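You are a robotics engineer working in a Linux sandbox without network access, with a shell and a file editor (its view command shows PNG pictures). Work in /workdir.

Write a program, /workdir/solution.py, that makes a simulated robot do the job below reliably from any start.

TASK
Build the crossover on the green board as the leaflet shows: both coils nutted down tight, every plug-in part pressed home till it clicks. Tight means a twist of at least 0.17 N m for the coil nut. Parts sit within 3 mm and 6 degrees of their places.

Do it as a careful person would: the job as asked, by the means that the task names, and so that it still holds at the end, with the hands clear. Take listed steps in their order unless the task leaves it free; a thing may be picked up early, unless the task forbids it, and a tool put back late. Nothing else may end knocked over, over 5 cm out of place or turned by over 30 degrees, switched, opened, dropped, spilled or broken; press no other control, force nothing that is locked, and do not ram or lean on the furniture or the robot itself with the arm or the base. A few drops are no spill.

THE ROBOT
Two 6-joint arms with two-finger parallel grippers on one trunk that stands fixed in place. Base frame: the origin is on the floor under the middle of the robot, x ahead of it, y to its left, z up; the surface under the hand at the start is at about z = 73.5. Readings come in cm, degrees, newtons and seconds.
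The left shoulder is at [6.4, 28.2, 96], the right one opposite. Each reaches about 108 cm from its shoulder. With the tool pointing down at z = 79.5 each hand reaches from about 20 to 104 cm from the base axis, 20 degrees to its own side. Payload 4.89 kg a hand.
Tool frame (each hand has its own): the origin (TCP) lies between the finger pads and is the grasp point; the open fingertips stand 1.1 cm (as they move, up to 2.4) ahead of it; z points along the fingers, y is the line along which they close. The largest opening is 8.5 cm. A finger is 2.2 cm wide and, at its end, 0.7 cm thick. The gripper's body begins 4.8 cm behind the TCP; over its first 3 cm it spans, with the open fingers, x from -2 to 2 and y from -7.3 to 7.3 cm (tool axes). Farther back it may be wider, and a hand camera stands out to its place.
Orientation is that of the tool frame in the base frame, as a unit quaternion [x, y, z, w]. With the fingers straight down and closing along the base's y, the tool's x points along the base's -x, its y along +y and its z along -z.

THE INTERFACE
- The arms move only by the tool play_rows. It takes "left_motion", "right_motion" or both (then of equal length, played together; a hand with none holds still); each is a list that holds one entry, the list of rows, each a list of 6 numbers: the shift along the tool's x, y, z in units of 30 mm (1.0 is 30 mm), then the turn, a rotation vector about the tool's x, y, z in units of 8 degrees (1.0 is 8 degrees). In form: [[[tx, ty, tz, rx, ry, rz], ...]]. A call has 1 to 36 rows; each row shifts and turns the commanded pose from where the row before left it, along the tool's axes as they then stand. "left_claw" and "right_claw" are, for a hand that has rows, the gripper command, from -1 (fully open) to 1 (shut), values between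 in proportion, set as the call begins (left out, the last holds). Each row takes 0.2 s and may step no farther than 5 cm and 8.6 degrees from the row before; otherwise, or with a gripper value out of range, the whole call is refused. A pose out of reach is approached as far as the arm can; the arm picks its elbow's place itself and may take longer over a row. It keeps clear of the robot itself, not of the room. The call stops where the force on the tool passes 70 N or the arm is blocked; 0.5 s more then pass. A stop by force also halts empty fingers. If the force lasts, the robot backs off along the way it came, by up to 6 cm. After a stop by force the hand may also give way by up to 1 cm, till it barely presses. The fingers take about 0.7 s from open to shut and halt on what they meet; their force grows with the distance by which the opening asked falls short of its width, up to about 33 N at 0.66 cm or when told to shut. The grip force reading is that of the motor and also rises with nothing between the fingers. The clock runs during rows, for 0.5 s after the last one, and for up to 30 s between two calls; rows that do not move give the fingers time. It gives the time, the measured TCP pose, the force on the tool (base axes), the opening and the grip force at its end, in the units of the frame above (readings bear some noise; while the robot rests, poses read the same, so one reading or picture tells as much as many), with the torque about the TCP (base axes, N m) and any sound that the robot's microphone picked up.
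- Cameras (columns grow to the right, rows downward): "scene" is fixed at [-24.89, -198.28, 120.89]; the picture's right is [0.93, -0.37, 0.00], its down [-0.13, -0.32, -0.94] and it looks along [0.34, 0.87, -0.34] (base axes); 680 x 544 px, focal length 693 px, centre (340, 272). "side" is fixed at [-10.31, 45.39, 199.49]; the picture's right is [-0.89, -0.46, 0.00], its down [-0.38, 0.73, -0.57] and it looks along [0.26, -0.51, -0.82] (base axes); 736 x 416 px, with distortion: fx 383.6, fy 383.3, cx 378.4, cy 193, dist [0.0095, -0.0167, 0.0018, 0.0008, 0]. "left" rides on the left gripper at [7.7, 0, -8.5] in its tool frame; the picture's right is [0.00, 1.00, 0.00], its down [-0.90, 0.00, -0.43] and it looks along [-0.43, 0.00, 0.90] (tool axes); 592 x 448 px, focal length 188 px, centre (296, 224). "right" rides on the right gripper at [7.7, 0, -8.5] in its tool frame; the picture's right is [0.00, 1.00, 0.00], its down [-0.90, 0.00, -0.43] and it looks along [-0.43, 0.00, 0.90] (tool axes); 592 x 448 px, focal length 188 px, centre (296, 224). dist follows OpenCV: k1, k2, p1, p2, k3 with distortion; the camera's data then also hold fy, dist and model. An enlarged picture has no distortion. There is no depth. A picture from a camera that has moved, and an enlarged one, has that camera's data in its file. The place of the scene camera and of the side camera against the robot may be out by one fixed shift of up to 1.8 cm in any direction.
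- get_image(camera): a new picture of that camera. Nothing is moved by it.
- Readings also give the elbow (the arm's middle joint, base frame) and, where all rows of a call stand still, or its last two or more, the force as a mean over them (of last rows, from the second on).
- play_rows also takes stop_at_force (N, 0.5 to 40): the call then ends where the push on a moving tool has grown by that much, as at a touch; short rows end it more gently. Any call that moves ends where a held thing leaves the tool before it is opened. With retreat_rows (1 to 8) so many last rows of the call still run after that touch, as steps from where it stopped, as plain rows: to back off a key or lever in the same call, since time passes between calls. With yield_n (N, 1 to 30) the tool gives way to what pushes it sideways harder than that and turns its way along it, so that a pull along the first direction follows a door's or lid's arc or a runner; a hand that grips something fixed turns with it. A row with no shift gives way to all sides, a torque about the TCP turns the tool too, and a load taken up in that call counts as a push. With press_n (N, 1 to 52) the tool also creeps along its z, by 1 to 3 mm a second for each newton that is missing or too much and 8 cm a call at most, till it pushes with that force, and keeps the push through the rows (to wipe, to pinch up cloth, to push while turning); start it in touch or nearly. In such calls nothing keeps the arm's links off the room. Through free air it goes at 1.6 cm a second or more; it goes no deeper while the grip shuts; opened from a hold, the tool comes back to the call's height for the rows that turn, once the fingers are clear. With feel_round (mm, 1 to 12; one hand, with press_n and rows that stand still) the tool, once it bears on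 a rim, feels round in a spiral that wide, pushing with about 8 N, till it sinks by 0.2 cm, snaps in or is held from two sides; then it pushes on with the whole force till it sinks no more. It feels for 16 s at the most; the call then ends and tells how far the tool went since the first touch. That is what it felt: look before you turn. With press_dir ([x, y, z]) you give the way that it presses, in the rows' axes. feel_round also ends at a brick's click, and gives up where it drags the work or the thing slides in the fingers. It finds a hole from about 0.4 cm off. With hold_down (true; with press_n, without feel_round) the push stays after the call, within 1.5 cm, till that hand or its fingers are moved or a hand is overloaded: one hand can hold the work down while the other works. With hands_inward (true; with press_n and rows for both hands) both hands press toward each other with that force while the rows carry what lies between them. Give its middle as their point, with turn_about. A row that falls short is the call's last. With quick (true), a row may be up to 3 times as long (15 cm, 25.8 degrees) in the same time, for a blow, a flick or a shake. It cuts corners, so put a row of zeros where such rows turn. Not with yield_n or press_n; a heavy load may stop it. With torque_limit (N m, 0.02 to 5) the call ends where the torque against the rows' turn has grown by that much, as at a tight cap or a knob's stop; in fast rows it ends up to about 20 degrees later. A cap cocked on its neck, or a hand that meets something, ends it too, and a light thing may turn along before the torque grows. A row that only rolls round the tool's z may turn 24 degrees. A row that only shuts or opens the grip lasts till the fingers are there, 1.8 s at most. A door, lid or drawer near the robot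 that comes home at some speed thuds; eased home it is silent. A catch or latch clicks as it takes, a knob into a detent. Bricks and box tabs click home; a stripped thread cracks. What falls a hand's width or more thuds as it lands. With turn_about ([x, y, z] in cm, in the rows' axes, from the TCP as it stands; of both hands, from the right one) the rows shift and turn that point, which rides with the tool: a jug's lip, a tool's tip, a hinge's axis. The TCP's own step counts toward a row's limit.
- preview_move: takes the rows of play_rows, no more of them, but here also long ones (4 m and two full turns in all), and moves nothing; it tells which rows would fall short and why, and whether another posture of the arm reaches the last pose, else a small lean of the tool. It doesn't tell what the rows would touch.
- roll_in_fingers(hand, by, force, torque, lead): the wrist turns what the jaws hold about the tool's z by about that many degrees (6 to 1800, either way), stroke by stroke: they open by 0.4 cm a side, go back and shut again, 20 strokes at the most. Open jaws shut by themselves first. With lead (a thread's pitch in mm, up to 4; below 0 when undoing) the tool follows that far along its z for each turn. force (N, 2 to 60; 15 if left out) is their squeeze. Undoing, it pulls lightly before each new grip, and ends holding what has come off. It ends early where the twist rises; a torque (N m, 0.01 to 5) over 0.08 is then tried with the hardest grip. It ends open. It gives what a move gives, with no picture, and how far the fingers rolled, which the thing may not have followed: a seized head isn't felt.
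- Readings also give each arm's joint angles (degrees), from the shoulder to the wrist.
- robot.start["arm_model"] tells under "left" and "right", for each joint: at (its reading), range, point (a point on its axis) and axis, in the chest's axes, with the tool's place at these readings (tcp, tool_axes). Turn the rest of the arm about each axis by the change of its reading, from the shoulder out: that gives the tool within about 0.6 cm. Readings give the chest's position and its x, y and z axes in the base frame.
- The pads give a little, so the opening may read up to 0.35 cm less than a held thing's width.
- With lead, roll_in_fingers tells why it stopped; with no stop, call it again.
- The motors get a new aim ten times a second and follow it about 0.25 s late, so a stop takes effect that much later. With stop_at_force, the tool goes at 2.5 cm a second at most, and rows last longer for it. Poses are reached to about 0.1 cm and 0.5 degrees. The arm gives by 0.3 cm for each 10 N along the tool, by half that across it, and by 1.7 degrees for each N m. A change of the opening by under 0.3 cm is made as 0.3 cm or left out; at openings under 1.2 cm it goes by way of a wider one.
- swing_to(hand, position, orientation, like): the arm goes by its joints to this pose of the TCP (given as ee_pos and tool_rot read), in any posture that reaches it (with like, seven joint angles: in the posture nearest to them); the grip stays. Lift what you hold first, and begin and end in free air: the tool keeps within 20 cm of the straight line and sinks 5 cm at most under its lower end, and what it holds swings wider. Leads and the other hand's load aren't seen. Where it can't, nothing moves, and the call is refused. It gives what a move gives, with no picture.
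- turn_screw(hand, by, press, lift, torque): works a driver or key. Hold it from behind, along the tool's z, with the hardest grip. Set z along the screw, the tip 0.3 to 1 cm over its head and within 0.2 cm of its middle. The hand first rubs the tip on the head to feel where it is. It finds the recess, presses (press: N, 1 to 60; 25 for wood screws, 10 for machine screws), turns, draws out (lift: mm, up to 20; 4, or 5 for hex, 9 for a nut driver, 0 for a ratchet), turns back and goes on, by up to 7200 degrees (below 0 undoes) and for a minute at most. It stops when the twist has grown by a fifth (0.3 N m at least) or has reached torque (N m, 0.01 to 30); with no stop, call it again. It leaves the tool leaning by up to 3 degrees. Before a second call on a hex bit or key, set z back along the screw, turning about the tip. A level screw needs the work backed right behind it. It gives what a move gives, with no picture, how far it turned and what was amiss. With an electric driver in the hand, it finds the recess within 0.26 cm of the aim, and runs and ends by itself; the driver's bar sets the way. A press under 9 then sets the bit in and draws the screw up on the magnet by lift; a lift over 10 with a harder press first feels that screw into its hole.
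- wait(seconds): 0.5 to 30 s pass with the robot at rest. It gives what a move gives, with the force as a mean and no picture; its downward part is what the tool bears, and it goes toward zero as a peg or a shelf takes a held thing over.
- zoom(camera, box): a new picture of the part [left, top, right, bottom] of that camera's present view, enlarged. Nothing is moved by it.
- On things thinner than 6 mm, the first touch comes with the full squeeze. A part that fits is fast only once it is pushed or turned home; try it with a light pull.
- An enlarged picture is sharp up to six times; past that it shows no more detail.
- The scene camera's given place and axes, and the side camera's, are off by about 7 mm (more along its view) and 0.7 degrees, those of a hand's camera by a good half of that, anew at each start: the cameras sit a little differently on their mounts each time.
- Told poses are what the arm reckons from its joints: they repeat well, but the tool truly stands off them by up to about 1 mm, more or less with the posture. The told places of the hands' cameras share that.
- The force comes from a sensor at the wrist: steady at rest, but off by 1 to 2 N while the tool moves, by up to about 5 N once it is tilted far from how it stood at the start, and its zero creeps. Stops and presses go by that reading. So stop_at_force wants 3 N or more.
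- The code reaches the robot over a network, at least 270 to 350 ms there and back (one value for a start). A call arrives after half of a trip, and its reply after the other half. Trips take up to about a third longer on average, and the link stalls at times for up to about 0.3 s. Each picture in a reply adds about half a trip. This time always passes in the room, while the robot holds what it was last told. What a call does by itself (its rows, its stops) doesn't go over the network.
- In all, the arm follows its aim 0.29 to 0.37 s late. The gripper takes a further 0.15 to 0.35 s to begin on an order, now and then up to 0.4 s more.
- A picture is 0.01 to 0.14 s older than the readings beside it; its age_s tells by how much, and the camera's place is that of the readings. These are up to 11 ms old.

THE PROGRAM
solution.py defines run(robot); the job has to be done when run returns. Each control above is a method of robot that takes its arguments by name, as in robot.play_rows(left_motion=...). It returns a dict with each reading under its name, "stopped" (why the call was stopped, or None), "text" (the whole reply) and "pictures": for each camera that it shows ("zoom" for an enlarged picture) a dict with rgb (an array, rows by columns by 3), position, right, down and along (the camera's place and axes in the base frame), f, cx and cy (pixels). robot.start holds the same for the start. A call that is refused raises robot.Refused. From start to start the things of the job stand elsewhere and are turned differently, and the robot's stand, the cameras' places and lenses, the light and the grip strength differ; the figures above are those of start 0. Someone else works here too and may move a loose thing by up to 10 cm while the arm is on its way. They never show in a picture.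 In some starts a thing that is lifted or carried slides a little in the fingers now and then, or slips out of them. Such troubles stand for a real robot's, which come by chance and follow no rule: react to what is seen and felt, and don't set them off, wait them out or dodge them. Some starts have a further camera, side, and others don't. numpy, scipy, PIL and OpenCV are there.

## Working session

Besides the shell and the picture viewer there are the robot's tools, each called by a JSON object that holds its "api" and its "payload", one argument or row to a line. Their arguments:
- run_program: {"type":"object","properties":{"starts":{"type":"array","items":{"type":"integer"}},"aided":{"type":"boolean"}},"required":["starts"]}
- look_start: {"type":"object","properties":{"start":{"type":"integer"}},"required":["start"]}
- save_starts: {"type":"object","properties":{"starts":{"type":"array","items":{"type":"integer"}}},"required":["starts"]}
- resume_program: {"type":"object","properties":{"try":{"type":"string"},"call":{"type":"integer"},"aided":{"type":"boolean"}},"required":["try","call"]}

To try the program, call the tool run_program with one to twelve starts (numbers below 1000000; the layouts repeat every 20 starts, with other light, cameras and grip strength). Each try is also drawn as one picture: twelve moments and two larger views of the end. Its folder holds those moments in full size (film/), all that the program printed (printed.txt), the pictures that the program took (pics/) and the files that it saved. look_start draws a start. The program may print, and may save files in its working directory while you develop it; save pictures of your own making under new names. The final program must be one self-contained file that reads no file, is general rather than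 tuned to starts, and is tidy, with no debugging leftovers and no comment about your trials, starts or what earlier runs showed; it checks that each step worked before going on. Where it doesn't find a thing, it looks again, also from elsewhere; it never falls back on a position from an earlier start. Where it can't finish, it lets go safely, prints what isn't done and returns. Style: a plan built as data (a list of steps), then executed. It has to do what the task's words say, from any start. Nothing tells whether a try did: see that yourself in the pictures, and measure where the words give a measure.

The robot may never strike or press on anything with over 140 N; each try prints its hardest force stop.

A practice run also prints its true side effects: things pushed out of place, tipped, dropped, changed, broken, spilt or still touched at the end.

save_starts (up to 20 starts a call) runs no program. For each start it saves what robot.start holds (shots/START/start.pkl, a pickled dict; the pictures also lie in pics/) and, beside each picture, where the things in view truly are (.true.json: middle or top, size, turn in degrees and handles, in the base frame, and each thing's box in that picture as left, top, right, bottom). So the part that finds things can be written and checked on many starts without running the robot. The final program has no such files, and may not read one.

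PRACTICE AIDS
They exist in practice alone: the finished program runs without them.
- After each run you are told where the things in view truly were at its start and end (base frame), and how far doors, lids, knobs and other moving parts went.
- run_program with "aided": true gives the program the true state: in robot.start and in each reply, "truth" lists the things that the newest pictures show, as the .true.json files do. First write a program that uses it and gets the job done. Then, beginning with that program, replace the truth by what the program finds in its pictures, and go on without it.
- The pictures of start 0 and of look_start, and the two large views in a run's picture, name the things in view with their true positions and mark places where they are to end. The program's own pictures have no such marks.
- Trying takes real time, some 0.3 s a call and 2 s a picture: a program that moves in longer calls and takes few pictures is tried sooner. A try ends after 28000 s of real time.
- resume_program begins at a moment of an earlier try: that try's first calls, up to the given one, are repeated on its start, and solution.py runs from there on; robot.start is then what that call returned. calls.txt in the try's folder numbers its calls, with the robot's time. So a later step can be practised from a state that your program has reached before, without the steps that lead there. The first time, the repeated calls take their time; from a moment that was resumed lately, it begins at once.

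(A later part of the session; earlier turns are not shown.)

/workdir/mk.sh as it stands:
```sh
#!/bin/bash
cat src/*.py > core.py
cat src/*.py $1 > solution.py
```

{"api": "resume_program", "payload": {
  "try": "024_start60",
  "call": 303,
  "aided": true
}}

```text
start 60: the program ran to its end; ended at 940 s after 113 calls; force stops 0; side effects: none; picture: runs/028_start60/film.png
truly, at the start (base frame, cm): large copper coil middle [47.0, 44.0, 74.9], turned 177.0 degrees; small copper coil middle [67.0, 31.5, 74.5], turned -60.0 degrees; large capacitor middle [71.8, -8.6, 74.9], turned -42.0 degrees; medium capacitor middle [45.6, -20.1, 74.4], turned 107.0 degrees; small capacitor middle [47.2, -11.0, 74.2], turned -33.0 degrees; power resistor middle [67.5, -34.3, 74.1], turned -40.0 degrees; power resistor middle [47.9, 0.9, 74.1], turned -1.0 degrees; link plug middle [60.7, -35.1, 74.1], turned 71.0 degrees; link plug middle [47.9, -25.7, 74.1], turned 0.0 degrees; coil nut middle [44.6, 9.5, 74.1], turned -161.0 degrees; coil nut middle [55.2, 25.8, 74.1], turned -25.0 degrees; leaflet middle [86.6, -16.5, 86.8], turned -91.0 degrees; diffuser chart middle [91.1, 28.0, 86.8], turned 90.0 degrees; control knob middle [62.5, 58.5, 74.3], turned -90.0 degrees; control knob middle [68.5, 58.5, 74.3], turned -90.0 degrees; bass port middle [55.0, 61.0, 75.7], turned -90.0 degrees
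truly, at the end (base frame, cm): large copper coil middle [65.7, 16.3, 76.5], turned 177.0 degrees; small copper coil middle [65.9, -3.1, 76.1], turned -60.0 degrees; large capacitor middle [71.8, -8.6, 74.9], turned -42.0 degrees; medium capacitor middle [45.6, -20.1, 74.4], turned 107.0 degrees; small capacitor middle [47.2, -11.0, 74.2], turned -33.0 degrees; power resistor middle [67.5, -34.3, 74.1], turned -40.0 degrees; power resistor middle [47.9, 0.9, 74.1], turned -1.0 degrees; link plug middle [60.7, -35.1, 74.1], turned 71.0 degrees; link plug middle [47.9, -25.7, 74.1], turned 0.0 degrees; coil nut middle [65.9, -3.0, 77.7], turned 163.0 degrees; coil nut middle [65.7, 16.3, 78.5], turned -56.0 degrees; diffuser chart middle [91.1, 28.0, 86.8], turned 90.0 degrees; leaflet middle [86.6, -16.5, 86.8], turned -91.0 degrees
h17.8 w2.35 t-0.04 n0 | h16.4 w2.33 t0.07 n0 | h14.5 w2.33 t0.20 n0 | h12.9 w2.33 t0.35 n-1 | h10.6 w2.35 t0.35 n-1 | h8.8 w2.35 t0.36 n-2 | h6.5 w2.40 t0.32 n-2 | h4.7 w2.40 t0.24 n-3 | h2.5 w2.45 t0.27 n-3 | h0.7 w2.45 t0.26 n-3 | h-1.5 w2.47 t0.30 n-4 | h-3.3 w2.47 t0.17 n-4 | h-5.6 w2.47 t0.17 n-4 | h-7.5 w2.47 t0.23 n-4 | h-9.6 w2.47 t0.11 n-4 | h-11.6 w2.47 t0.12 n-4 | h-13.4 w2.47 t0.11 n-4 | h-15.6 w2.47 t0.07 n-4 | h-17.7 w2.47 t0.07 n-4 | h-19.8 w2.47 t0.04 n-4 | h-22.0 w2.45 t0.08 n-4 | h-23.9 w2.45 t0.02 n-4 | h-25.9 w2.40 t-0.02 n-4 | h-27.9 w2.40 t-0.05 n-4 |  | calls 416 pics 50 real 221 17:39:20 17:43:00
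```

```bash
cd /workdir && cat runs/028*/spy.txt
```

```text
L2 nut yaw 166.0 zero -0.05
h17.9 w2.45 t-0.03 n0 | h16.1 w2.40 t-0.03 n0 | h13.9 w2.40 t-0.05 n0 | h11.6 w2.35 t-0.07 n0 | h10.1 w2.33 t0.05 n0 | h8.3 w2.33 t0.21 n0 | h6.7 w2.33 t0.26 n0 | h4.5 w2.35 t0.25 n-1 | h2.5 w2.35 t0.37 n-1 | h0.3 w2.40 t0.36 n-2 | h-1.6 w2.40 t0.29 n-2 | h-3.4 w2.45 t0.24 n-2 | h-5.5 w2.45 t0.21 n-3 | h-7.5 w2.47 t0.21 n-3 | h-9.6 w2.47 t0.24 n-3 | h-11.6 w2.47 t0.25 n-3 | h-13.4 w2.47 t0.15 n-3 | h-15.6 w2.47 t0.14 n-3 | h-17.6 w2.47 t0.21 n-3 | h-19.6 w2.47 t0.12 n-3 | h-21.8 w2.47 t0.07 n-3 | h-23.8 w2.47 t0.11 n-3 | h-25.8 w2.47 t0.09 n-3 | h-28.0 w2.45 t0.00 n-3 | 
L1 nut yaw -52.0 zero -0.05
h17.8 w2.35 t-0.04 n0 | h16.4 w2.33 t0.07 n0 | h14.5 w2.33 t0.20 n0 | h12.9 w2.33 t0.35 n-1 | h10.6 w2.35 t0.35 n-1 | h8.8 w2.35 t0.36 n-2 | h6.5 w2.40 t0.32 n-2 | h4.7 w2.40 t0.24 n-3 | h2.5 w2.45 t0.27 n-3 | h0.7 w2.45 t0.26 n-3 | h-1.5 w2.47 t0.30 n-4 | h-3.3 w2.47 t0.17 n-4 | h-5.6 w2.47 t0.17 n-4 | h-7.5 w2.47 t0.23 n-4 | h-9.6 w2.47 t0.11 n-4 | h-11.6 w2.47 t0.12 n-4 | h-13.4 w2.47 t0.11 n-4 | h-15.6 w2.47 t0.07 n-4 | h-17.7 w2.47 t0.07 n-4 | h-19.8 w2.47 t0.04 n-4 | h-22.0 w2.45 t0.08 n-4 | h-23.9 w2.45 t0.02 n-4 | h-25.9 w2.40 t-0.02 n-4 | h-27.9 w2.40 t-0.05 n-4 | 
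calls 416 pics 50 real 221 17:39:20 17:43:00
```

```bash
cd /workdir; ./mk.sh /dev/null && cp solution.py good4.py && python -c "import solution" && grep -n -i -E "truth|spy|debug|start [0-9]|trial|open\(" solution.py; awk 'length>120' solution.py | wc -l
```

```text
593:        def misses(trial):
594:            return np.concatenate([((view.project(apply(trial, points)) - found) * normals).sum(1)
0
```

{"api": "run_program", "payload": {
  "starts": [200,201,206,214,215,216,217,219,302,403,504,605]
}}

```text
start 200: the program ran to its end; ended at 1217 s after 472 calls; force stops 0; side effects: none; picture: runs/029_start200/film.png
truly, at the start (base frame, cm): large copper coil middle [47.0, 44.0, 74.9], turned 177.0 degrees; small copper coil middle [67.0, 31.5, 74.5], turned -60.0 degrees; large capacitor middle [71.8, -8.6, 74.9], turned -42.0 degrees; medium capacitor middle [45.6, -20.1, 74.4], turned 107.0 degrees; small capacitor middle [47.2, -11.0, 74.2], turned -33.0 degrees; power resistor middle [67.5, -34.3, 74.1], turned -40.0 degrees; power resistor middle [47.9, 0.9, 74.1], turned -1.0 degrees; link plug middle [60.7, -35.1, 74.1], turned 71.0 degrees; link plug middle [47.9, -25.7, 74.1], turned 0.0 degrees; coil nut middle [44.6, 9.5, 74.1], turned -161.0 degrees; coil nut middle [55.2, 25.8, 74.1], turned -25.0 degrees; diffuser chart middle [91.1, 28.0, 86.8], turned 90.0 degrees; leaflet middle [86.6, -16.5, 86.8], turned -91.0 degrees
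truly, at the end (base frame, cm): large copper coil middle [65.7, 16.3, 76.5], turned 177.0 degrees; small copper coil middle [65.9, -3.0, 76.1], turned -60.0 degrees; large capacitor middle [66.7, 9.2, 76.2], turned 90.0 degrees; medium capacitor middle [66.7, 3.2, 76.0], turned 90.0 degrees; small capacitor middle [58.5, -2.8, 75.8], turned 90.0 degrees; power resistor middle [61.9, 3.6, 75.6], turned 90.0 degrees; power resistor middle [61.9, 10.4, 75.6], turned 90.0 degrees; link plug middle [57.9, 17.0, 75.8], turned 90.0 degrees; link plug middle [57.5, 7.0, 75.8], turned 90.0 degrees; coil nut middle [65.9, -3.0, 77.7], turned -145.0 degrees; coil nut middle [65.7, 16.3, 78.5], turned -51.0 degrees; bass port middle [55.0, 61.0, 75.7], turned -90.0 degrees; control knob middle [62.5, 58.5, 74.3], turned -90.0 degrees; small tweeter middle [55.0, 69.0, 74.7], turned -90.0 degrees; full range driver middle [63.0, 66.5, 75.1], turned -90.0 degrees; brass thumb nut middle [47.7, 73.8, 74.1], turned -90.0 degrees
The nut on L1 bears a twist of 0.29 N m.
The nut on L2 bears a twist of 0.30 N m.
All done.

start 201: the program ran to its end; ended at 1248 s after 476 calls; force stops 0; side effects: none; picture: runs/029_start201/film.png
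truly, at the start (base frame, cm): large copper coil middle [51.7, 27.2, 74.9], turned 116.0 degrees; small copper coil middle [59.0, 18.6, 74.5], turned -99.0 degrees; large capacitor middle [38.1, -19.1, 74.7], turned 39.0 degrees; medium capacitor middle [52.8, -46.9, 74.4], turned 62.0 degrees; small capacitor middle [37.5, -10.2, 74.2], turned -116.0 degrees; power resistor middle [40.7, 2.4, 74.1], turned 74.0 degrees; power resistor middle [53.3, -22.0, 74.7], turned -176.0 degrees; link plug middle [62.9, -35.9, 74.1], turned -124.0 degrees; link plug middle [41.9, -44.0, 74.1], turned 27.0 degrees; coil nut middle [66.8, 5.8, 74.1], turned -40.0 degrees; coil nut middle [47.5, 15.6, 74.1], turned -140.0 degrees; leaflet middle [77.7, -26.9, 86.8], turned -86.0 degrees; diffuser chart middle [81.1, 18.0, 86.8], turned 90.0 degrees
truly, at the end (base frame, cm): large copper coil middle [55.7, 6.4, 76.5], turned 116.0 degrees; small copper coil middle [55.9, -13.0, 76.1], turned -99.0 degrees; large capacitor middle [56.7, -0.8, 76.2], turned 90.0 degrees; medium capacitor middle [56.7, -6.8, 76.0], turned 90.0 degrees; small capacitor middle [48.5, -12.8, 75.8], turned 90.0 degrees; power resistor middle [51.9, 0.4, 75.6], turned 90.0 degrees; power resistor middle [51.9, -6.4, 75.6], turned 90.0 degrees; link plug middle [47.9, 7.0, 75.8], turned 90.0 degrees; link plug middle [47.5, -3.0, 75.8], turned 90.0 degrees; coil nut middle [55.9, -13.0, 77.7], turned -75.0 degrees; coil nut middle [55.7, 6.3, 78.5], turned -174.0 degrees; bass port middle [45.0, 51.0, 75.7], turned -90.0 degrees; control knob middle [52.5, 48.5, 74.3], turned -90.0 degrees; full range driver middle [53.0, 56.5, 75.1], turned -90.0 degrees; small tweeter middle [45.0, 59.0, 74.7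], turned -90.0 degrees; control knob middle [58.5, 48.5, 74.3], turned -90.0 degrees
The nut on L1 bears a twist of 0.45 N m.
The nut on L2 bears a twist of 0.29 N m.
All done.

start 206: the program ran to its end; ended at 1208 s after 482 calls; force stops 0; side effects: none; picture: runs/029_start206/film.png
truly, at the start (base frame, cm): large copper coil middle [62.3, 15.2, 74.9], turned -140.0 degrees; small copper coil middle [46.9, 36.0, 74.5], turned 132.0 degrees; large capacitor middle [41.4, -17.4, 74.8], turned 68.0 degrees; medium capacitor middle [38.5, -45.5, 74.4], turned -96.0 degrees; small capacitor middle [64.4, -29.7, 74.2], turned -134.0 degrees; power resistor middle [42.4, -0.6, 74.1], turned -95.0 degrees; power resistor middle [66.1, -50.6, 74.1], turned -60.0 degrees; link plug middle [34.7, -11.8, 74.1], turned 26.0 degrees; link plug middle [63.9, -21.1, 74.1], turned -140.0 degrees; coil nut middle [48.5, 17.9, 74.1], turned 34.0 degrees; coil nut middle [37.0, 0.7, 74.1], turned 174.0 degrees; diffuser chart middle [81.1, 13.0, 86.8], turned 90.0 degrees; leaflet middle [81.8, -31.2, 86.8], turned -93.0 degrees
truly, at the end (base frame, cm): large copper coil middle [55.7, 1.3, 76.5], turned -140.0 degrees; small copper coil middle [55.9, -18.0, 76.1], turned 132.0 degrees; large capacitor middle [56.7, -5.8, 76.2], turned 90.0 degrees; medium capacitor middle [56.7, -11.8, 76.0], turned 90.0 degrees; small capacitor middle [48.5, -17.8, 75.8], turned 90.0 degrees; power resistor middle [51.9, -4.6, 75.6], turned 90.0 degrees; power resistor middle [51.9, -11.4, 75.6], turned 90.0 degrees; link plug middle [47.5, -8.0, 75.8], turned 90.0 degrees; link plug middle [47.9, 2.0, 75.8], turned 90.0 degrees; coil nut middle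 [55.9, -18.0, 77.7], turned 4.0 degrees; coil nut middle [55.7, 1.3, 78.5], turned 137.0 degrees; bass port middle [45.0, 46.0, 75.7], turned -90.0 degrees; small tweeter middle [45.0, 54.0, 74.7], turned -90.0 degrees; full range driver middle [53.0, 51.5, 75.1], turned -90.0 degrees; control knob middle [52.5, 43.5, 74.3], turned -90.0 degrees; small tweeter middle [45.0, 61.0, 74.7], turned -90.0 degrees
The nut on L1 bears a twist of 0.36 N m.
The nut on L2 bears a twist of 0.30 N m.
All done.

start 214: the program ran to its end; ended at 1225 s after 459 calls; force stops 0; side effects: none; picture: runs/029_start214/film.png
truly, at the start (base frame, cm): large copper coil middle [63.5, 36.3, 74.9], turned -129.0 degrees; small copper coil middle [53.2, 19.0, 74.5], turned 89.0 degrees; large capacitor middle [58.5, -30.0, 74.7], turned 75.0 degrees; medium capacitor middle [83.1, -8.7, 74.4], turned 78.0 degrees; small capacitor middle [56.0, -0.4, 74.2], turned -27.0 degrees; power resistor middle [54.5, -14.5, 74.1], turned 30.0 degrees; power resistor middle [77.9, -27.7, 74.1], turned 19.0 degrees; link plug middle [58.5, 14.4, 74.1], turned 13.0 degrees; link plug middle [63.8, -4.9, 74.1], turned 93.0 degrees; coil nut middle [62.2, 3.5, 74.1], turned -130.0 degrees; coil nut middle [53.9, 8.1, 74.1], turned 114.0 degrees
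truly, at the end (base frame, cm): large copper coil middle [75.7, 21.3, 76.5], turned -129.0 degrees; small copper coil middle [75.9, 2.0, 76.1], turned 89.0 degrees; large capacitor middle [76.7, 14.2, 76.2], turned 90.0 degrees; medium capacitor middle [76.7, 8.2, 76.0], turned 90.0 degrees; small capacitor middle [68.5, 2.2, 75.8], turned 90.0 degrees; power resistor middle [71.9, 8.6, 75.6], turned 90.0 degrees; power resistor middle [71.9, 15.4, 75.6], turned 90.0 degrees; link plug middle [67.5, 12.0, 75.8], turned 90.0 degrees; link plug middle [67.9, 22.0, 75.8], turned 90.0 degrees; coil nut middle [75.9, 2.0, 77.7], turned -159.0 degrees; coil nut middle [75.7, 21.3, 78.5], turned 86.0 degrees; bass port middle [65.0, 66.0, 75.7], turned -90.0 degrees; control knob middle [72.5, 63.5, 74.3], turned -90.0 degrees; small tweeter middle [65.0, 74.0, 74.7], turned -90.0 degrees; brass thumb nut middle [57.7, 78.8, 74.1], turned -90.0 degrees; full range driver middle [73.0, 71.5, 75.1], turned -90.0 degrees
The nut on L1 bears a twist of 0.26 N m.
The nut on L2 bears a twist of 0.26 N m.
All done.

start 215: the program ran to its end; ended at 1425 s after 550 calls; force stops 0; side effects: none; picture: runs/029_start215/film.png
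truly, at the start (base frame, cm): large copper coil middle [58.8, 35.4, 74.9], turned -97.0 degrees; small copper coil middle [67.8, 19.4, 74.5], turned -149.0 degrees; large capacitor middle [79.2, -24.4, 74.7], turned 100.0 degrees; medium capacitor middle [52.9, -11.9, 74.4], turned -67.0 degrees; small capacitor middle [68.7, -20.4, 74.3], turned -12.0 degrees; power resistor middle [51.5, -37.4, 74.1], turned 70.0 degrees; power resistor middle [56.9, -3.0, 74.3], turned 59.0 degrees; link plug middle [49.5, 3.9, 74.1], turned 18.0 degrees; link plug middle [61.8, -19.7, 74.1], turned -33.0 degrees; coil nut middle [80.0, 10.2, 74.1], turned -22.0 degrees; coil nut middle [79.5, 20.6, 74.1], turned -84.0 degrees; bass port middle [60.0, 51.0, 75.7], turned -90.0 degrees; control knob middle [67.5, 48.5, 74.3], turned -90.0 degrees; control knob middle [73.5, 48.5, 74.3], turned -90.0 degrees; leaflet middle [96.1, -27.1, 86.8], turned -86.0 degrees; full range driver middle [68.0, 56.5, 75.1], turned -90.0 degrees
truly, at the end (base frame, cm): large copper coil middle [70.7, 6.4, 76.5], turned -98.0 degrees; small copper coil middle [70.8, -13.1, 76.1], turned -150.0 degrees; large capacitor middle [71.7, -0.8, 76.2], turned 90.0 degrees; medium capacitor middle [71.7, -6.8, 76.0], turned 90.0 degrees; small capacitor middle [63.5, -12.8, 75.8], turned 90.0 degrees; power resistor middle [66.9, -6.4, 75.6], turned 90.0 degrees; power resistor middle [66.9, 0.4, 75.6], turned 91.0 degrees; link plug middle [62.5, -3.0, 75.8], turned 90.0 degrees; link plug middle [62.9, 7.0, 75.8], turned 89.0 degrees; coil nut middle [70.9, -13.0, 77.7], turned -55.0 degrees; coil nut middle [70.7, 6.3, 78.5], turned -109.0 degrees; bass port middle [60.0, 51.0, 75.7], turned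 -90.0 degrees; brass thumb nut middle [52.7, 63.8, 74.1], turned -90.0 degrees; small tweeter middle [60.0, 59.0, 74.7], turned -90.0 degrees; brass thumb nut middle [52.7, 69.6, 74.1], turned -90.0 degrees; small tweeter middle [60.0, 66.0, 74.7], turned -90.0 degrees
The nut on L1 bears a twist of 0.26 N m.
The nut on L2 bears a twist of 0.29 N m.
All done.

start 216: the program ran to its end; ended at 1302 s after 509 calls; force stops 0; side effects: none; picture: runs/029_start216/film.png
truly, at the start (base frame, cm): large copper coil middle [64.0, 21.0, 74.9], turned 1.0 degrees; small copper coil middle [81.4, -2.3, 74.5], turned 178.0 degrees; large capacitor middle [57.1, -5.0, 75.0], turned -148.0 degrees; medium capacitor middle [53.3, 1.3, 74.4], turned -80.0 degrees; small capacitor middle [80.2, -17.0, 74.2], turned -5.0 degrees; power resistor middle [59.3, -17.3, 74.6], turned -47.0 degrees; power resistor middle [68.7, -20.7, 74.3], turned -176.0 degrees; link plug middle [48.5, -9.2, 74.1], turned -106.0 degrees; link plug middle [76.4, -42.2, 74.1], turned -130.0 degrees; coil nut middle [81.4, 9.4, 74.1], turned -133.0 degrees; coil nut middle [54.4, 8.2, 74.1], turned -123.0 degrees
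truly, at the end (base frame, cm): large copper coil middle [70.7, 6.2, 76.5], turned 1.0 degrees; small copper coil middle [70.9, -13.0, 76.1], turned 178.0 degrees; large capacitor middle [71.7, -0.8, 76.2], turned 90.0 degrees; medium capacitor middle [71.7, -6.8, 76.0], turned 90.0 degrees; small capacitor middle [63.5, -12.8, 75.8], turned 90.0 degrees; power resistor middle [66.9, -6.4, 75.6], turned 89.0 degrees; power resistor middle [66.9, 0.4, 75.6], turned 90.0 degrees; link plug middle [62.9, 7.0, 75.8], turned 90.0 degrees; link plug middle [62.5, -3.0, 75.8], turned 90.0 degrees; coil nut middle [70.7, 6.3, 78.5], turned -166.0 degrees; coil nut middle [70.9, -13.0, 77.7], turned -161.0 degrees; bass port middle [60.0, 51.0, 75.7], turned -90.0 degrees; brass thumb nut middle [52.7, 63.8, 74.1], turned -90.0 degrees; small tweeter middle [60.0, 59.0, 74.7], turned -90.0 degrees; brass thumb nut middle [52.7, 69.6, 74.1], turned -90.0 degrees; small tweeter middle [60.0, 66.0, 74.7], turned -90.0 degrees
The nut on L1 bears a twist of 0.26 N m.
The nut on L2 bears a twist of 0.41 N m.
All done.

start 217: the program ran to its end; ended at 1325 s after 524 calls; force stops 0; side effects: none; picture: runs/029_start217/film.png
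truly, at the start (base frame, cm): large copper coil middle [66.0, 26.1, 74.9], turned 73.0 degrees; small copper coil middle [74.5, 37.5, 74.5], turned 2.0 degrees; large capacitor middle [73.6, -38.8, 74.7], turned 155.0 degrees; medium capacitor middle [52.4, -23.0, 74.4], turned 69.0 degrees; small capacitor middle [52.4, -1.8, 74.2], turned 178.0 degrees; power resistor middle [62.0, -39.6, 74.1], turned 134.0 degrees; power resistor middle [79.6, -27.0, 74.1], turned 76.0 degrees; link plug middle [50.9, 6.0, 74.1], turned 30.0 degrees; link plug middle [55.4, 11.5, 74.1], turned 60.0 degrees; coil nut middle [53.8, 20.6, 74.1], turned -68.0 degrees; coil nut middle [80.9, 8.7, 74.1], turned -12.0 degrees; leaflet middle [93.5, -23.3, 86.8], turned -90.0 degrees; diffuser chart middle [96.1, 23.0, 86.8], turned 90.0 degrees; control knob middle [67.5, 53.5, 74.3], turned -90.0 degrees; control knob middle [73.5, 53.5, 74.3], turned -90.0 degrees; bass port middle [60.0, 56.0, 75.7], turned -90.0 degrees
truly, at the end (base frame, cm): large copper coil middle [70.7, 11.4, 76.5], turned 73.0 degrees; small copper coil middle [70.9, -8.0, 76.1], turned 2.0 degrees; large capacitor middle [71.7, 4.2, 76.2], turned 90.0 degrees; medium capacitor middle [71.7, -1.8, 76.0], turned 90.0 degrees; small capacitor middle [63.5, -7.8, 75.8], turned 90.0 degrees; power resistor middle [66.9, -1.4, 75.6], turned 90.0 degrees; power resistor middle [66.9, 5.4, 75.6], turned 90.0 degrees; link plug middle [62.5, 2.0, 75.8], turned 90.0 degrees; link plug middle [62.9, 12.0, 75.8], turned 90.0 degrees; coil nut middle [70.9, -8.0, 77.7], turned -100.0 degrees; coil nut middle [70.7, 11.3, 78.5], turned -40.0 degrees; bass port middle [60.0, 56.0, 75.7], turned -90.0 degrees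; small tweeter middle [60.0, 64.0, 74.7], turned -90.0 degrees; brass thumb nut middle [52.7, 68.8, 74.1], turned -90.0 degrees; control knob middle [67.5, 53.5, 74.3], turned -90.0 degrees; full range driver middle [68.0, 61.5, 75.1], turned -90.0 degrees
The nut on L1 bears a twist of 0.27 N m.
The nut on L2 bears a twist of 0.30 N m.
The medium capacitor for C2: the right arm was stopped: stopped in row 4 (right hand): the held thing left the tool; the commanded pose is now the measured one.
All done.

start 219: the program ran to its end; ended at 1304 s after 499 calls; force stops 0; side effects: none; picture: runs/029_start219/film.png
truly, at the start (base frame, cm): large copper coil middle [58.3, 14.0, 74.9], turned -146.0 degrees; small copper coil middle [46.0, -9.8, 74.5], turned -63.0 degrees; large capacitor middle [45.9, -41.7, 74.7], turned -77.0 degrees; medium capacitor middle [72.6, -25.1, 74.4], turned -129.0 degrees; small capacitor middle [43.2, -28.7, 74.2], turned -112.0 degrees; power resistor middle [55.3, -48.9, 74.1], turned -102.0 degrees; power resistor middle [55.4, -25.2, 74.1], turned 123.0 degrees; link plug middle [45.4, -19.7, 74.1], turned -64.0 degrees; link plug middle [44.6, -35.1, 74.1], turned -97.0 degrees; coil nut middle [62.8, 25.8, 74.1], turned 165.0 degrees; coil nut middle [76.9, 6.1, 74.1], turned -180.0 degrees; diffuser chart middle [91.1, 13.0, 86.8], turned 90.0 degrees; leaflet middle [89.7, -32.1, 86.8], turned -84.0 degrees
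truly, at the end (base frame, cm): large copper coil middle [65.7, 1.3, 76.5], turned -146.0 degrees; small copper coil middle [65.8, -18.0, 76.1], turned -62.0 degrees; large capacitor middle [66.7, -5.8, 76.2], turned 90.0 degrees; medium capacitor middle [66.7, -11.8, 76.0], turned 90.0 degrees; small capacitor middle [58.5, -17.8, 75.8], turned 90.0 degrees; power resistor middle [61.9, -4.6, 75.6], turned 90.0 degrees; power resistor middle [61.9, -11.4, 75.6], turned 90.0 degrees; link plug middle [57.9, 2.0, 75.8], turned 90.0 degrees; link plug middle [57.5, -8.0, 75.8], turned 90.0 degrees; coil nut middle [65.7, 1.3, 78.5], turned 125.0 degrees; coil nut middle [65.9, -18.0, 77.7], turned 150.0 degrees; bass port middle [55.0, 46.0, 75.7], turned -90.0 degrees; brass thumb nut middle [47.7, 58.8, 74.1], turned -90.0 degrees; small tweeter middle [55.0, 54.0, 74.7], turned -90.0 degrees; small tweeter middle [55.0, 61.0, 74.7], turned -90.0 degrees; full range driver middle [63.0, 51.5, 75.1], turned -90.0 degrees
The nut on L1 bears a twist of 0.35 N m.
The nut on L2 bears a twist of 0.27 N m.
All done.

start 302: the program ran to its end; ended at 1255 s after 486 calls; force stops 0; side effects: none; picture: runs/029_start302/film.png
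truly, at the start (base frame, cm): large copper coil middle [58.7, 40.7, 74.9], turned 57.0 degrees; small copper coil middle [59.4, 28.1, 74.5], turned -35.0 degrees; large capacitor middle [37.7, -14.9, 74.7], turned -69.0 degrees; medium capacitor middle [36.4, -5.4, 74.4], turned 138.0 degrees; small capacitor middle [34.6, -22.5, 74.2], turned 110.0 degrees; power resistor middle [50.2, -15.0, 74.2], turned -8.0 degrees; power resistor middle [39.7, -35.5, 74.1], turned -126.0 degrees; link plug middle [62.2, -3.2, 74.1], turned 170.0 degrees; link plug middle [56.0, -39.1, 74.1], turned 2.0 degrees; coil nut middle [41.3, 21.3, 74.1], turned -1.0 degrees; coil nut middle [59.1, 19.6, 74.1], turned 79.0 degrees; leaflet middle [77.6, -21.5, 86.8], turned -96.0 degrees; diffuser chart middle [81.1, 23.0, 86.8], turned 90.0 degrees
truly, at the end (base frame, cm): large copper coil middle [55.8, 11.4, 76.5], turned 56.0 degrees; small copper coil middle [55.9, -7.9, 76.1], turned -36.0 degrees; large capacitor middle [56.7, 4.2, 76.2], turned 90.0 degrees; medium capacitor middle [56.7, -1.8, 76.0], turned 90.0 degrees; small capacitor middle [48.5, -7.8, 75.8], turned 90.0 degrees; power resistor middle [51.9, 5.4, 75.6], turned 90.0 degrees; power resistor middle [51.9, -1.4, 75.6], turned 90.0 degrees; link plug middle [47.9, 12.0, 75.8], turned 90.0 degrees; link plug middle [47.5, 2.0, 75.8], turned 90.0 degrees; coil nut middle [55.9, -8.0, 77.7], turned -31.0 degrees; coil nut middle [55.7, 11.3, 78.5], turned 42.0 degrees; bass port middle [45.0, 56.0, 75.7], turned -90.0 degrees; control knob middle [52.5, 53.5, 74.3], turned -90.0 degrees; full range driver middle [53.0, 61.5, 75.1], turned -90.0 degrees; small tweeter middle [45.0, 64.0, 74.7], turned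 -90.0 degrees; control knob middle [58.5, 53.5, 74.3], turned -90.0 degrees
The nut on L1 bears a twist of 0.26 N m.
The nut on L2 bears a twist of 0.29 N m.
All done.

start 403: the program ran to its end; ended at 1235 s after 475 calls; force stops 0; side effects: none; picture: runs/029_start403/film.png
truly, at the start (base frame, cm): large copper coil middle [50.2, 19.4, 74.9], turned -73.0 degrees; small copper coil middle [52.6, 36.8, 74.5], turned 82.0 degrees; large capacitor middle [45.2, -8.8, 74.7], turned 31.0 degrees; medium capacitor middle [60.3, -16.1, 75.5], turned -164.0 degrees; small capacitor middle [45.9, -33.8, 74.2], turned -36.0 degrees; power resistor middle [45.6, -18.4, 74.1], turned 75.0 degrees; power resistor middle [72.3, -33.4, 74.1], turned -115.0 degrees; link plug middle [73.2, -9.2, 74.1], turned -5.0 degrees; link plug middle [51.1, -19.0, 74.1], turned 7.0 degrees; coil nut middle [69.8, 32.6, 74.1], turned -82.0 degrees; coil nut middle [51.4, 10.3, 74.1], turned -85.0 degrees; diffuser chart middle [91.1, 23.0, 86.8], turned 90.0 degrees; leaflet middle [87.3, -21.3, 86.8], turned -93.0 degrees; control knob middle [68.5, 53.5, 74.3], turned -90.0 degrees; control knob middle [62.5, 53.5, 74.3], turned -90.0 degrees
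truly, at the end (base frame, cm): large copper coil middle [65.6, 11.3, 76.5], turned -74.0 degrees; small copper coil middle [65.9, -8.0, 76.1], turned 82.0 degrees; large capacitor middle [66.7, 4.2, 76.2], turned 90.0 degrees; medium capacitor middle [66.7, -1.8, 76.0], turned 90.0 degrees; small capacitor middle [58.5, -7.8, 75.8], turned 90.0 degrees; power resistor middle [61.9, -1.4, 75.6], turned 90.0 degrees; power resistor middle [61.9, 5.4, 75.6], turned 90.0 degrees; link plug middle [57.9, 12.0, 75.8], turned 90.0 degrees; link plug middle [57.5, 2.0, 75.8], turned 90.0 degrees; coil nut middle [65.9, -8.0, 77.7], turned -113.0 degrees; coil nut middle [65.7, 11.3, 78.5], turned -110.0 degrees; bass port middle [55.0, 56.0, 75.7], turned -90.0 degrees; small tweeter middle [55.0, 64.0, 74.7], turned -90.0 degrees; control knob middle [62.5, 53.5, 74.3], turned -90.0 degrees; full range driver middle [63.0, 61.5, 75.1], turned -90.0 degrees; control knob middle [68.5, 53.5, 74.3], turned -90.0 degrees
The nut on L1 bears a twist of 0.28 N m.
The nut on L2 bears a twist of 0.29 N m.
All done.

start 504: the program ran to its end; ended at 1330 s after 494 calls; force stops 0; side effects: none; picture: runs/029_start504/film.png
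truly, at the start (base frame, cm): large copper coil middle [73.2, 27.0, 74.9], turned 157.0 degrees; small copper coil middle [81.8, 31.5, 74.5], turned -74.0 degrees; large capacitor middle [51.2, -9.0, 74.7], turned -159.0 degrees; medium capacitor middle [62.8, -34.3, 74.4], turned -38.0 degrees; small capacitor middle [71.0, -11.5, 75.1], turned 48.0 degrees; power resistor middle [51.0, -17.6, 74.1], turned -28.0 degrees; power resistor middle [58.0, -7.5, 74.1], turned -69.0 degrees; link plug middle [77.8, 2.3, 74.1], turned 96.0 degrees; link plug middle [52.9, -1.7, 74.1], turned -3.0 degrees; coil nut middle [58.3, 25.8, 74.1], turned -148.0 degrees; coil nut middle [71.8, 37.4, 74.1], turned 2.0 degrees; diffuser chart middle [96.1, 28.0, 86.8], turned 90.0 degrees; control knob middle [67.5, 58.5, 74.3], turned -90.0 degrees; bass port middle [60.0, 61.0, 75.7], turned -90.0 degrees; leaflet middle [93.7, -17.2, 86.8], turned -87.0 degrees; control knob middle [73.5, 58.5, 74.3], turned -90.0 degrees
truly, at the end (base frame, cm): large copper coil middle [70.7, 16.3, 76.5], turned 156.0 degrees; small copper coil middle [70.9, -3.0, 76.1], turned -74.0 degrees; large capacitor middle [71.7, 9.2, 76.2], turned 90.0 degrees; medium capacitor middle [71.7, 3.2, 76.0], turned 90.0 degrees; small capacitor middle [63.5, -2.8, 75.8], turned -90.0 degrees; power resistor middle [66.9, 3.6, 75.6], turned 90.0 degrees; power resistor middle [66.9, 10.4, 75.6], turned 90.0 degrees; link plug middle [62.9, 17.0, 75.8], turned 90.0 degrees; link plug middle [62.5, 7.0, 75.8], turned 90.0 degrees; coil nut middle [70.9, -3.0, 77.7], turned 169.0 degrees; coil nut middle [70.7, 16.3, 78.5], turned -26.0 degrees; bass port middle [60.0, 61.0, 75.7], turned -90.0 degrees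; small tweeter middle [60.0, 69.0, 74.7], turned -90.0 degrees; control knob middle [67.5, 58.5, 74.3], turned -90.0 degrees; brass thumb nut middle [52.7, 73.8, 74.1], turned -90.0 degrees; full range driver middle [68.0, 66.5, 75.1], turned -90.0 degrees
The nut on L1 bears a twist of 0.30 N m.
The nut on L2 bears a twist of 0.28 N m.
All done.

start 605: the program ran to its end; ended at 1238 s after 473 calls; force stops 0; side effects: none; picture: runs/029_start605/film.png
truly, at the start (base frame, cm): large copper coil middle [52.3, 4.7, 74.9], turned 38.0 degrees; small copper coil middle [58.6, 22.8, 74.5], turned -51.0 degrees; large capacitor middle [75.3, -44.3, 74.7], turned 162.0 degrees; medium capacitor middle [61.1, -42.3, 74.4], turned -158.0 degrees; small capacitor middle [49.0, -28.6, 74.2], turned -39.0 degrees; power resistor middle [53.8, -8.5, 74.1], turned -101.0 degrees; power resistor middle [53.1, -37.5, 74.1], turned 88.0 degrees; link plug middle [71.0, -20.0, 74.1], turned -123.0 degrees; link plug middle [76.5, -22.5, 74.1], turned -36.0 degrees; coil nut middle [79.6, 3.4, 74.1], turned 120.0 degrees; coil nut middle [65.3, 23.3, 74.1], turned -4.0 degrees; diffuser chart middle [96.1, 18.0, 86.8], turned 90.0 degrees
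truly, at the end (base frame, cm): large copper coil middle [70.7, 6.3, 76.5], turned 45.0 degrees; small copper coil middle [71.0, -13.0, 76.1], turned -51.0 degrees; large capacitor middle [71.7, -0.8, 76.2], turned 90.0 degrees; medium capacitor middle [71.7, -6.8, 76.0], turned 90.0 degrees; small capacitor middle [63.5, -12.8, 75.8], turned 90.0 degrees; power resistor middle [66.9, 0.4, 75.6], turned 90.0 degrees; power resistor middle [66.9, -6.4, 75.6], turned 90.0 degrees; link plug middle [62.9, 7.0, 75.8], turned 90.0 degrees; link plug middle [62.5, -3.0, 75.8], turned 89.0 degrees; coil nut middle [70.9, -13.0, 77.7], turned 83.0 degrees; coil nut middle [70.7, 6.3, 78.5], turned -35.0 degrees; bass port middle [60.0, 51.0, 75.7], turned -90.0 degrees; brass thumb nut middle [52.7, 63.8, 74.1], turned -90.0 degrees; small tweeter middle [60.0, 59.0, 74.7], turned -90.0 degrees; brass thumb nut middle [52.7, 69.6, 74.1], turned -90.0 degrees; small tweeter middle [60.0, 66.0, 74.7], turned -90.0 degrees
The nut on L1 bears a twist of 0.26 N m.
The nut on L2 bears a twist of 0.28 N m.
All done.
```

```bash
cd /workdir && cmp solution.py good4.py && echo same && wc -l solution.py && ls runs | tail -15 && grep -n "open(\|pickle\|imread\|imwrite\|truth" solution.py | head
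```

```text
same
1493 solution.py
026_start118
027_start60
028_start60
029_start200
029_start201
029_start206
029_start214
029_start215
029_start216
029_start217
029_start219
029_start302
029_start403
029_start504
029_start605
```

```bash
cd /workdir && ls runs/029_start217 && cat runs/029_start217/printed.txt | tail -40
```

```text
calls.txt
film
film.png
pics
printed.txt
solution.py
The nut on L1 bears a twist of 0.27 N m.
The nut on L2 bears a twist of 0.30 N m.
The medium capacitor for C2: the right arm was stopped: stopped in row 4 (right hand): the held thing left the tool; the commanded pose is now the measured one.
All done.
```

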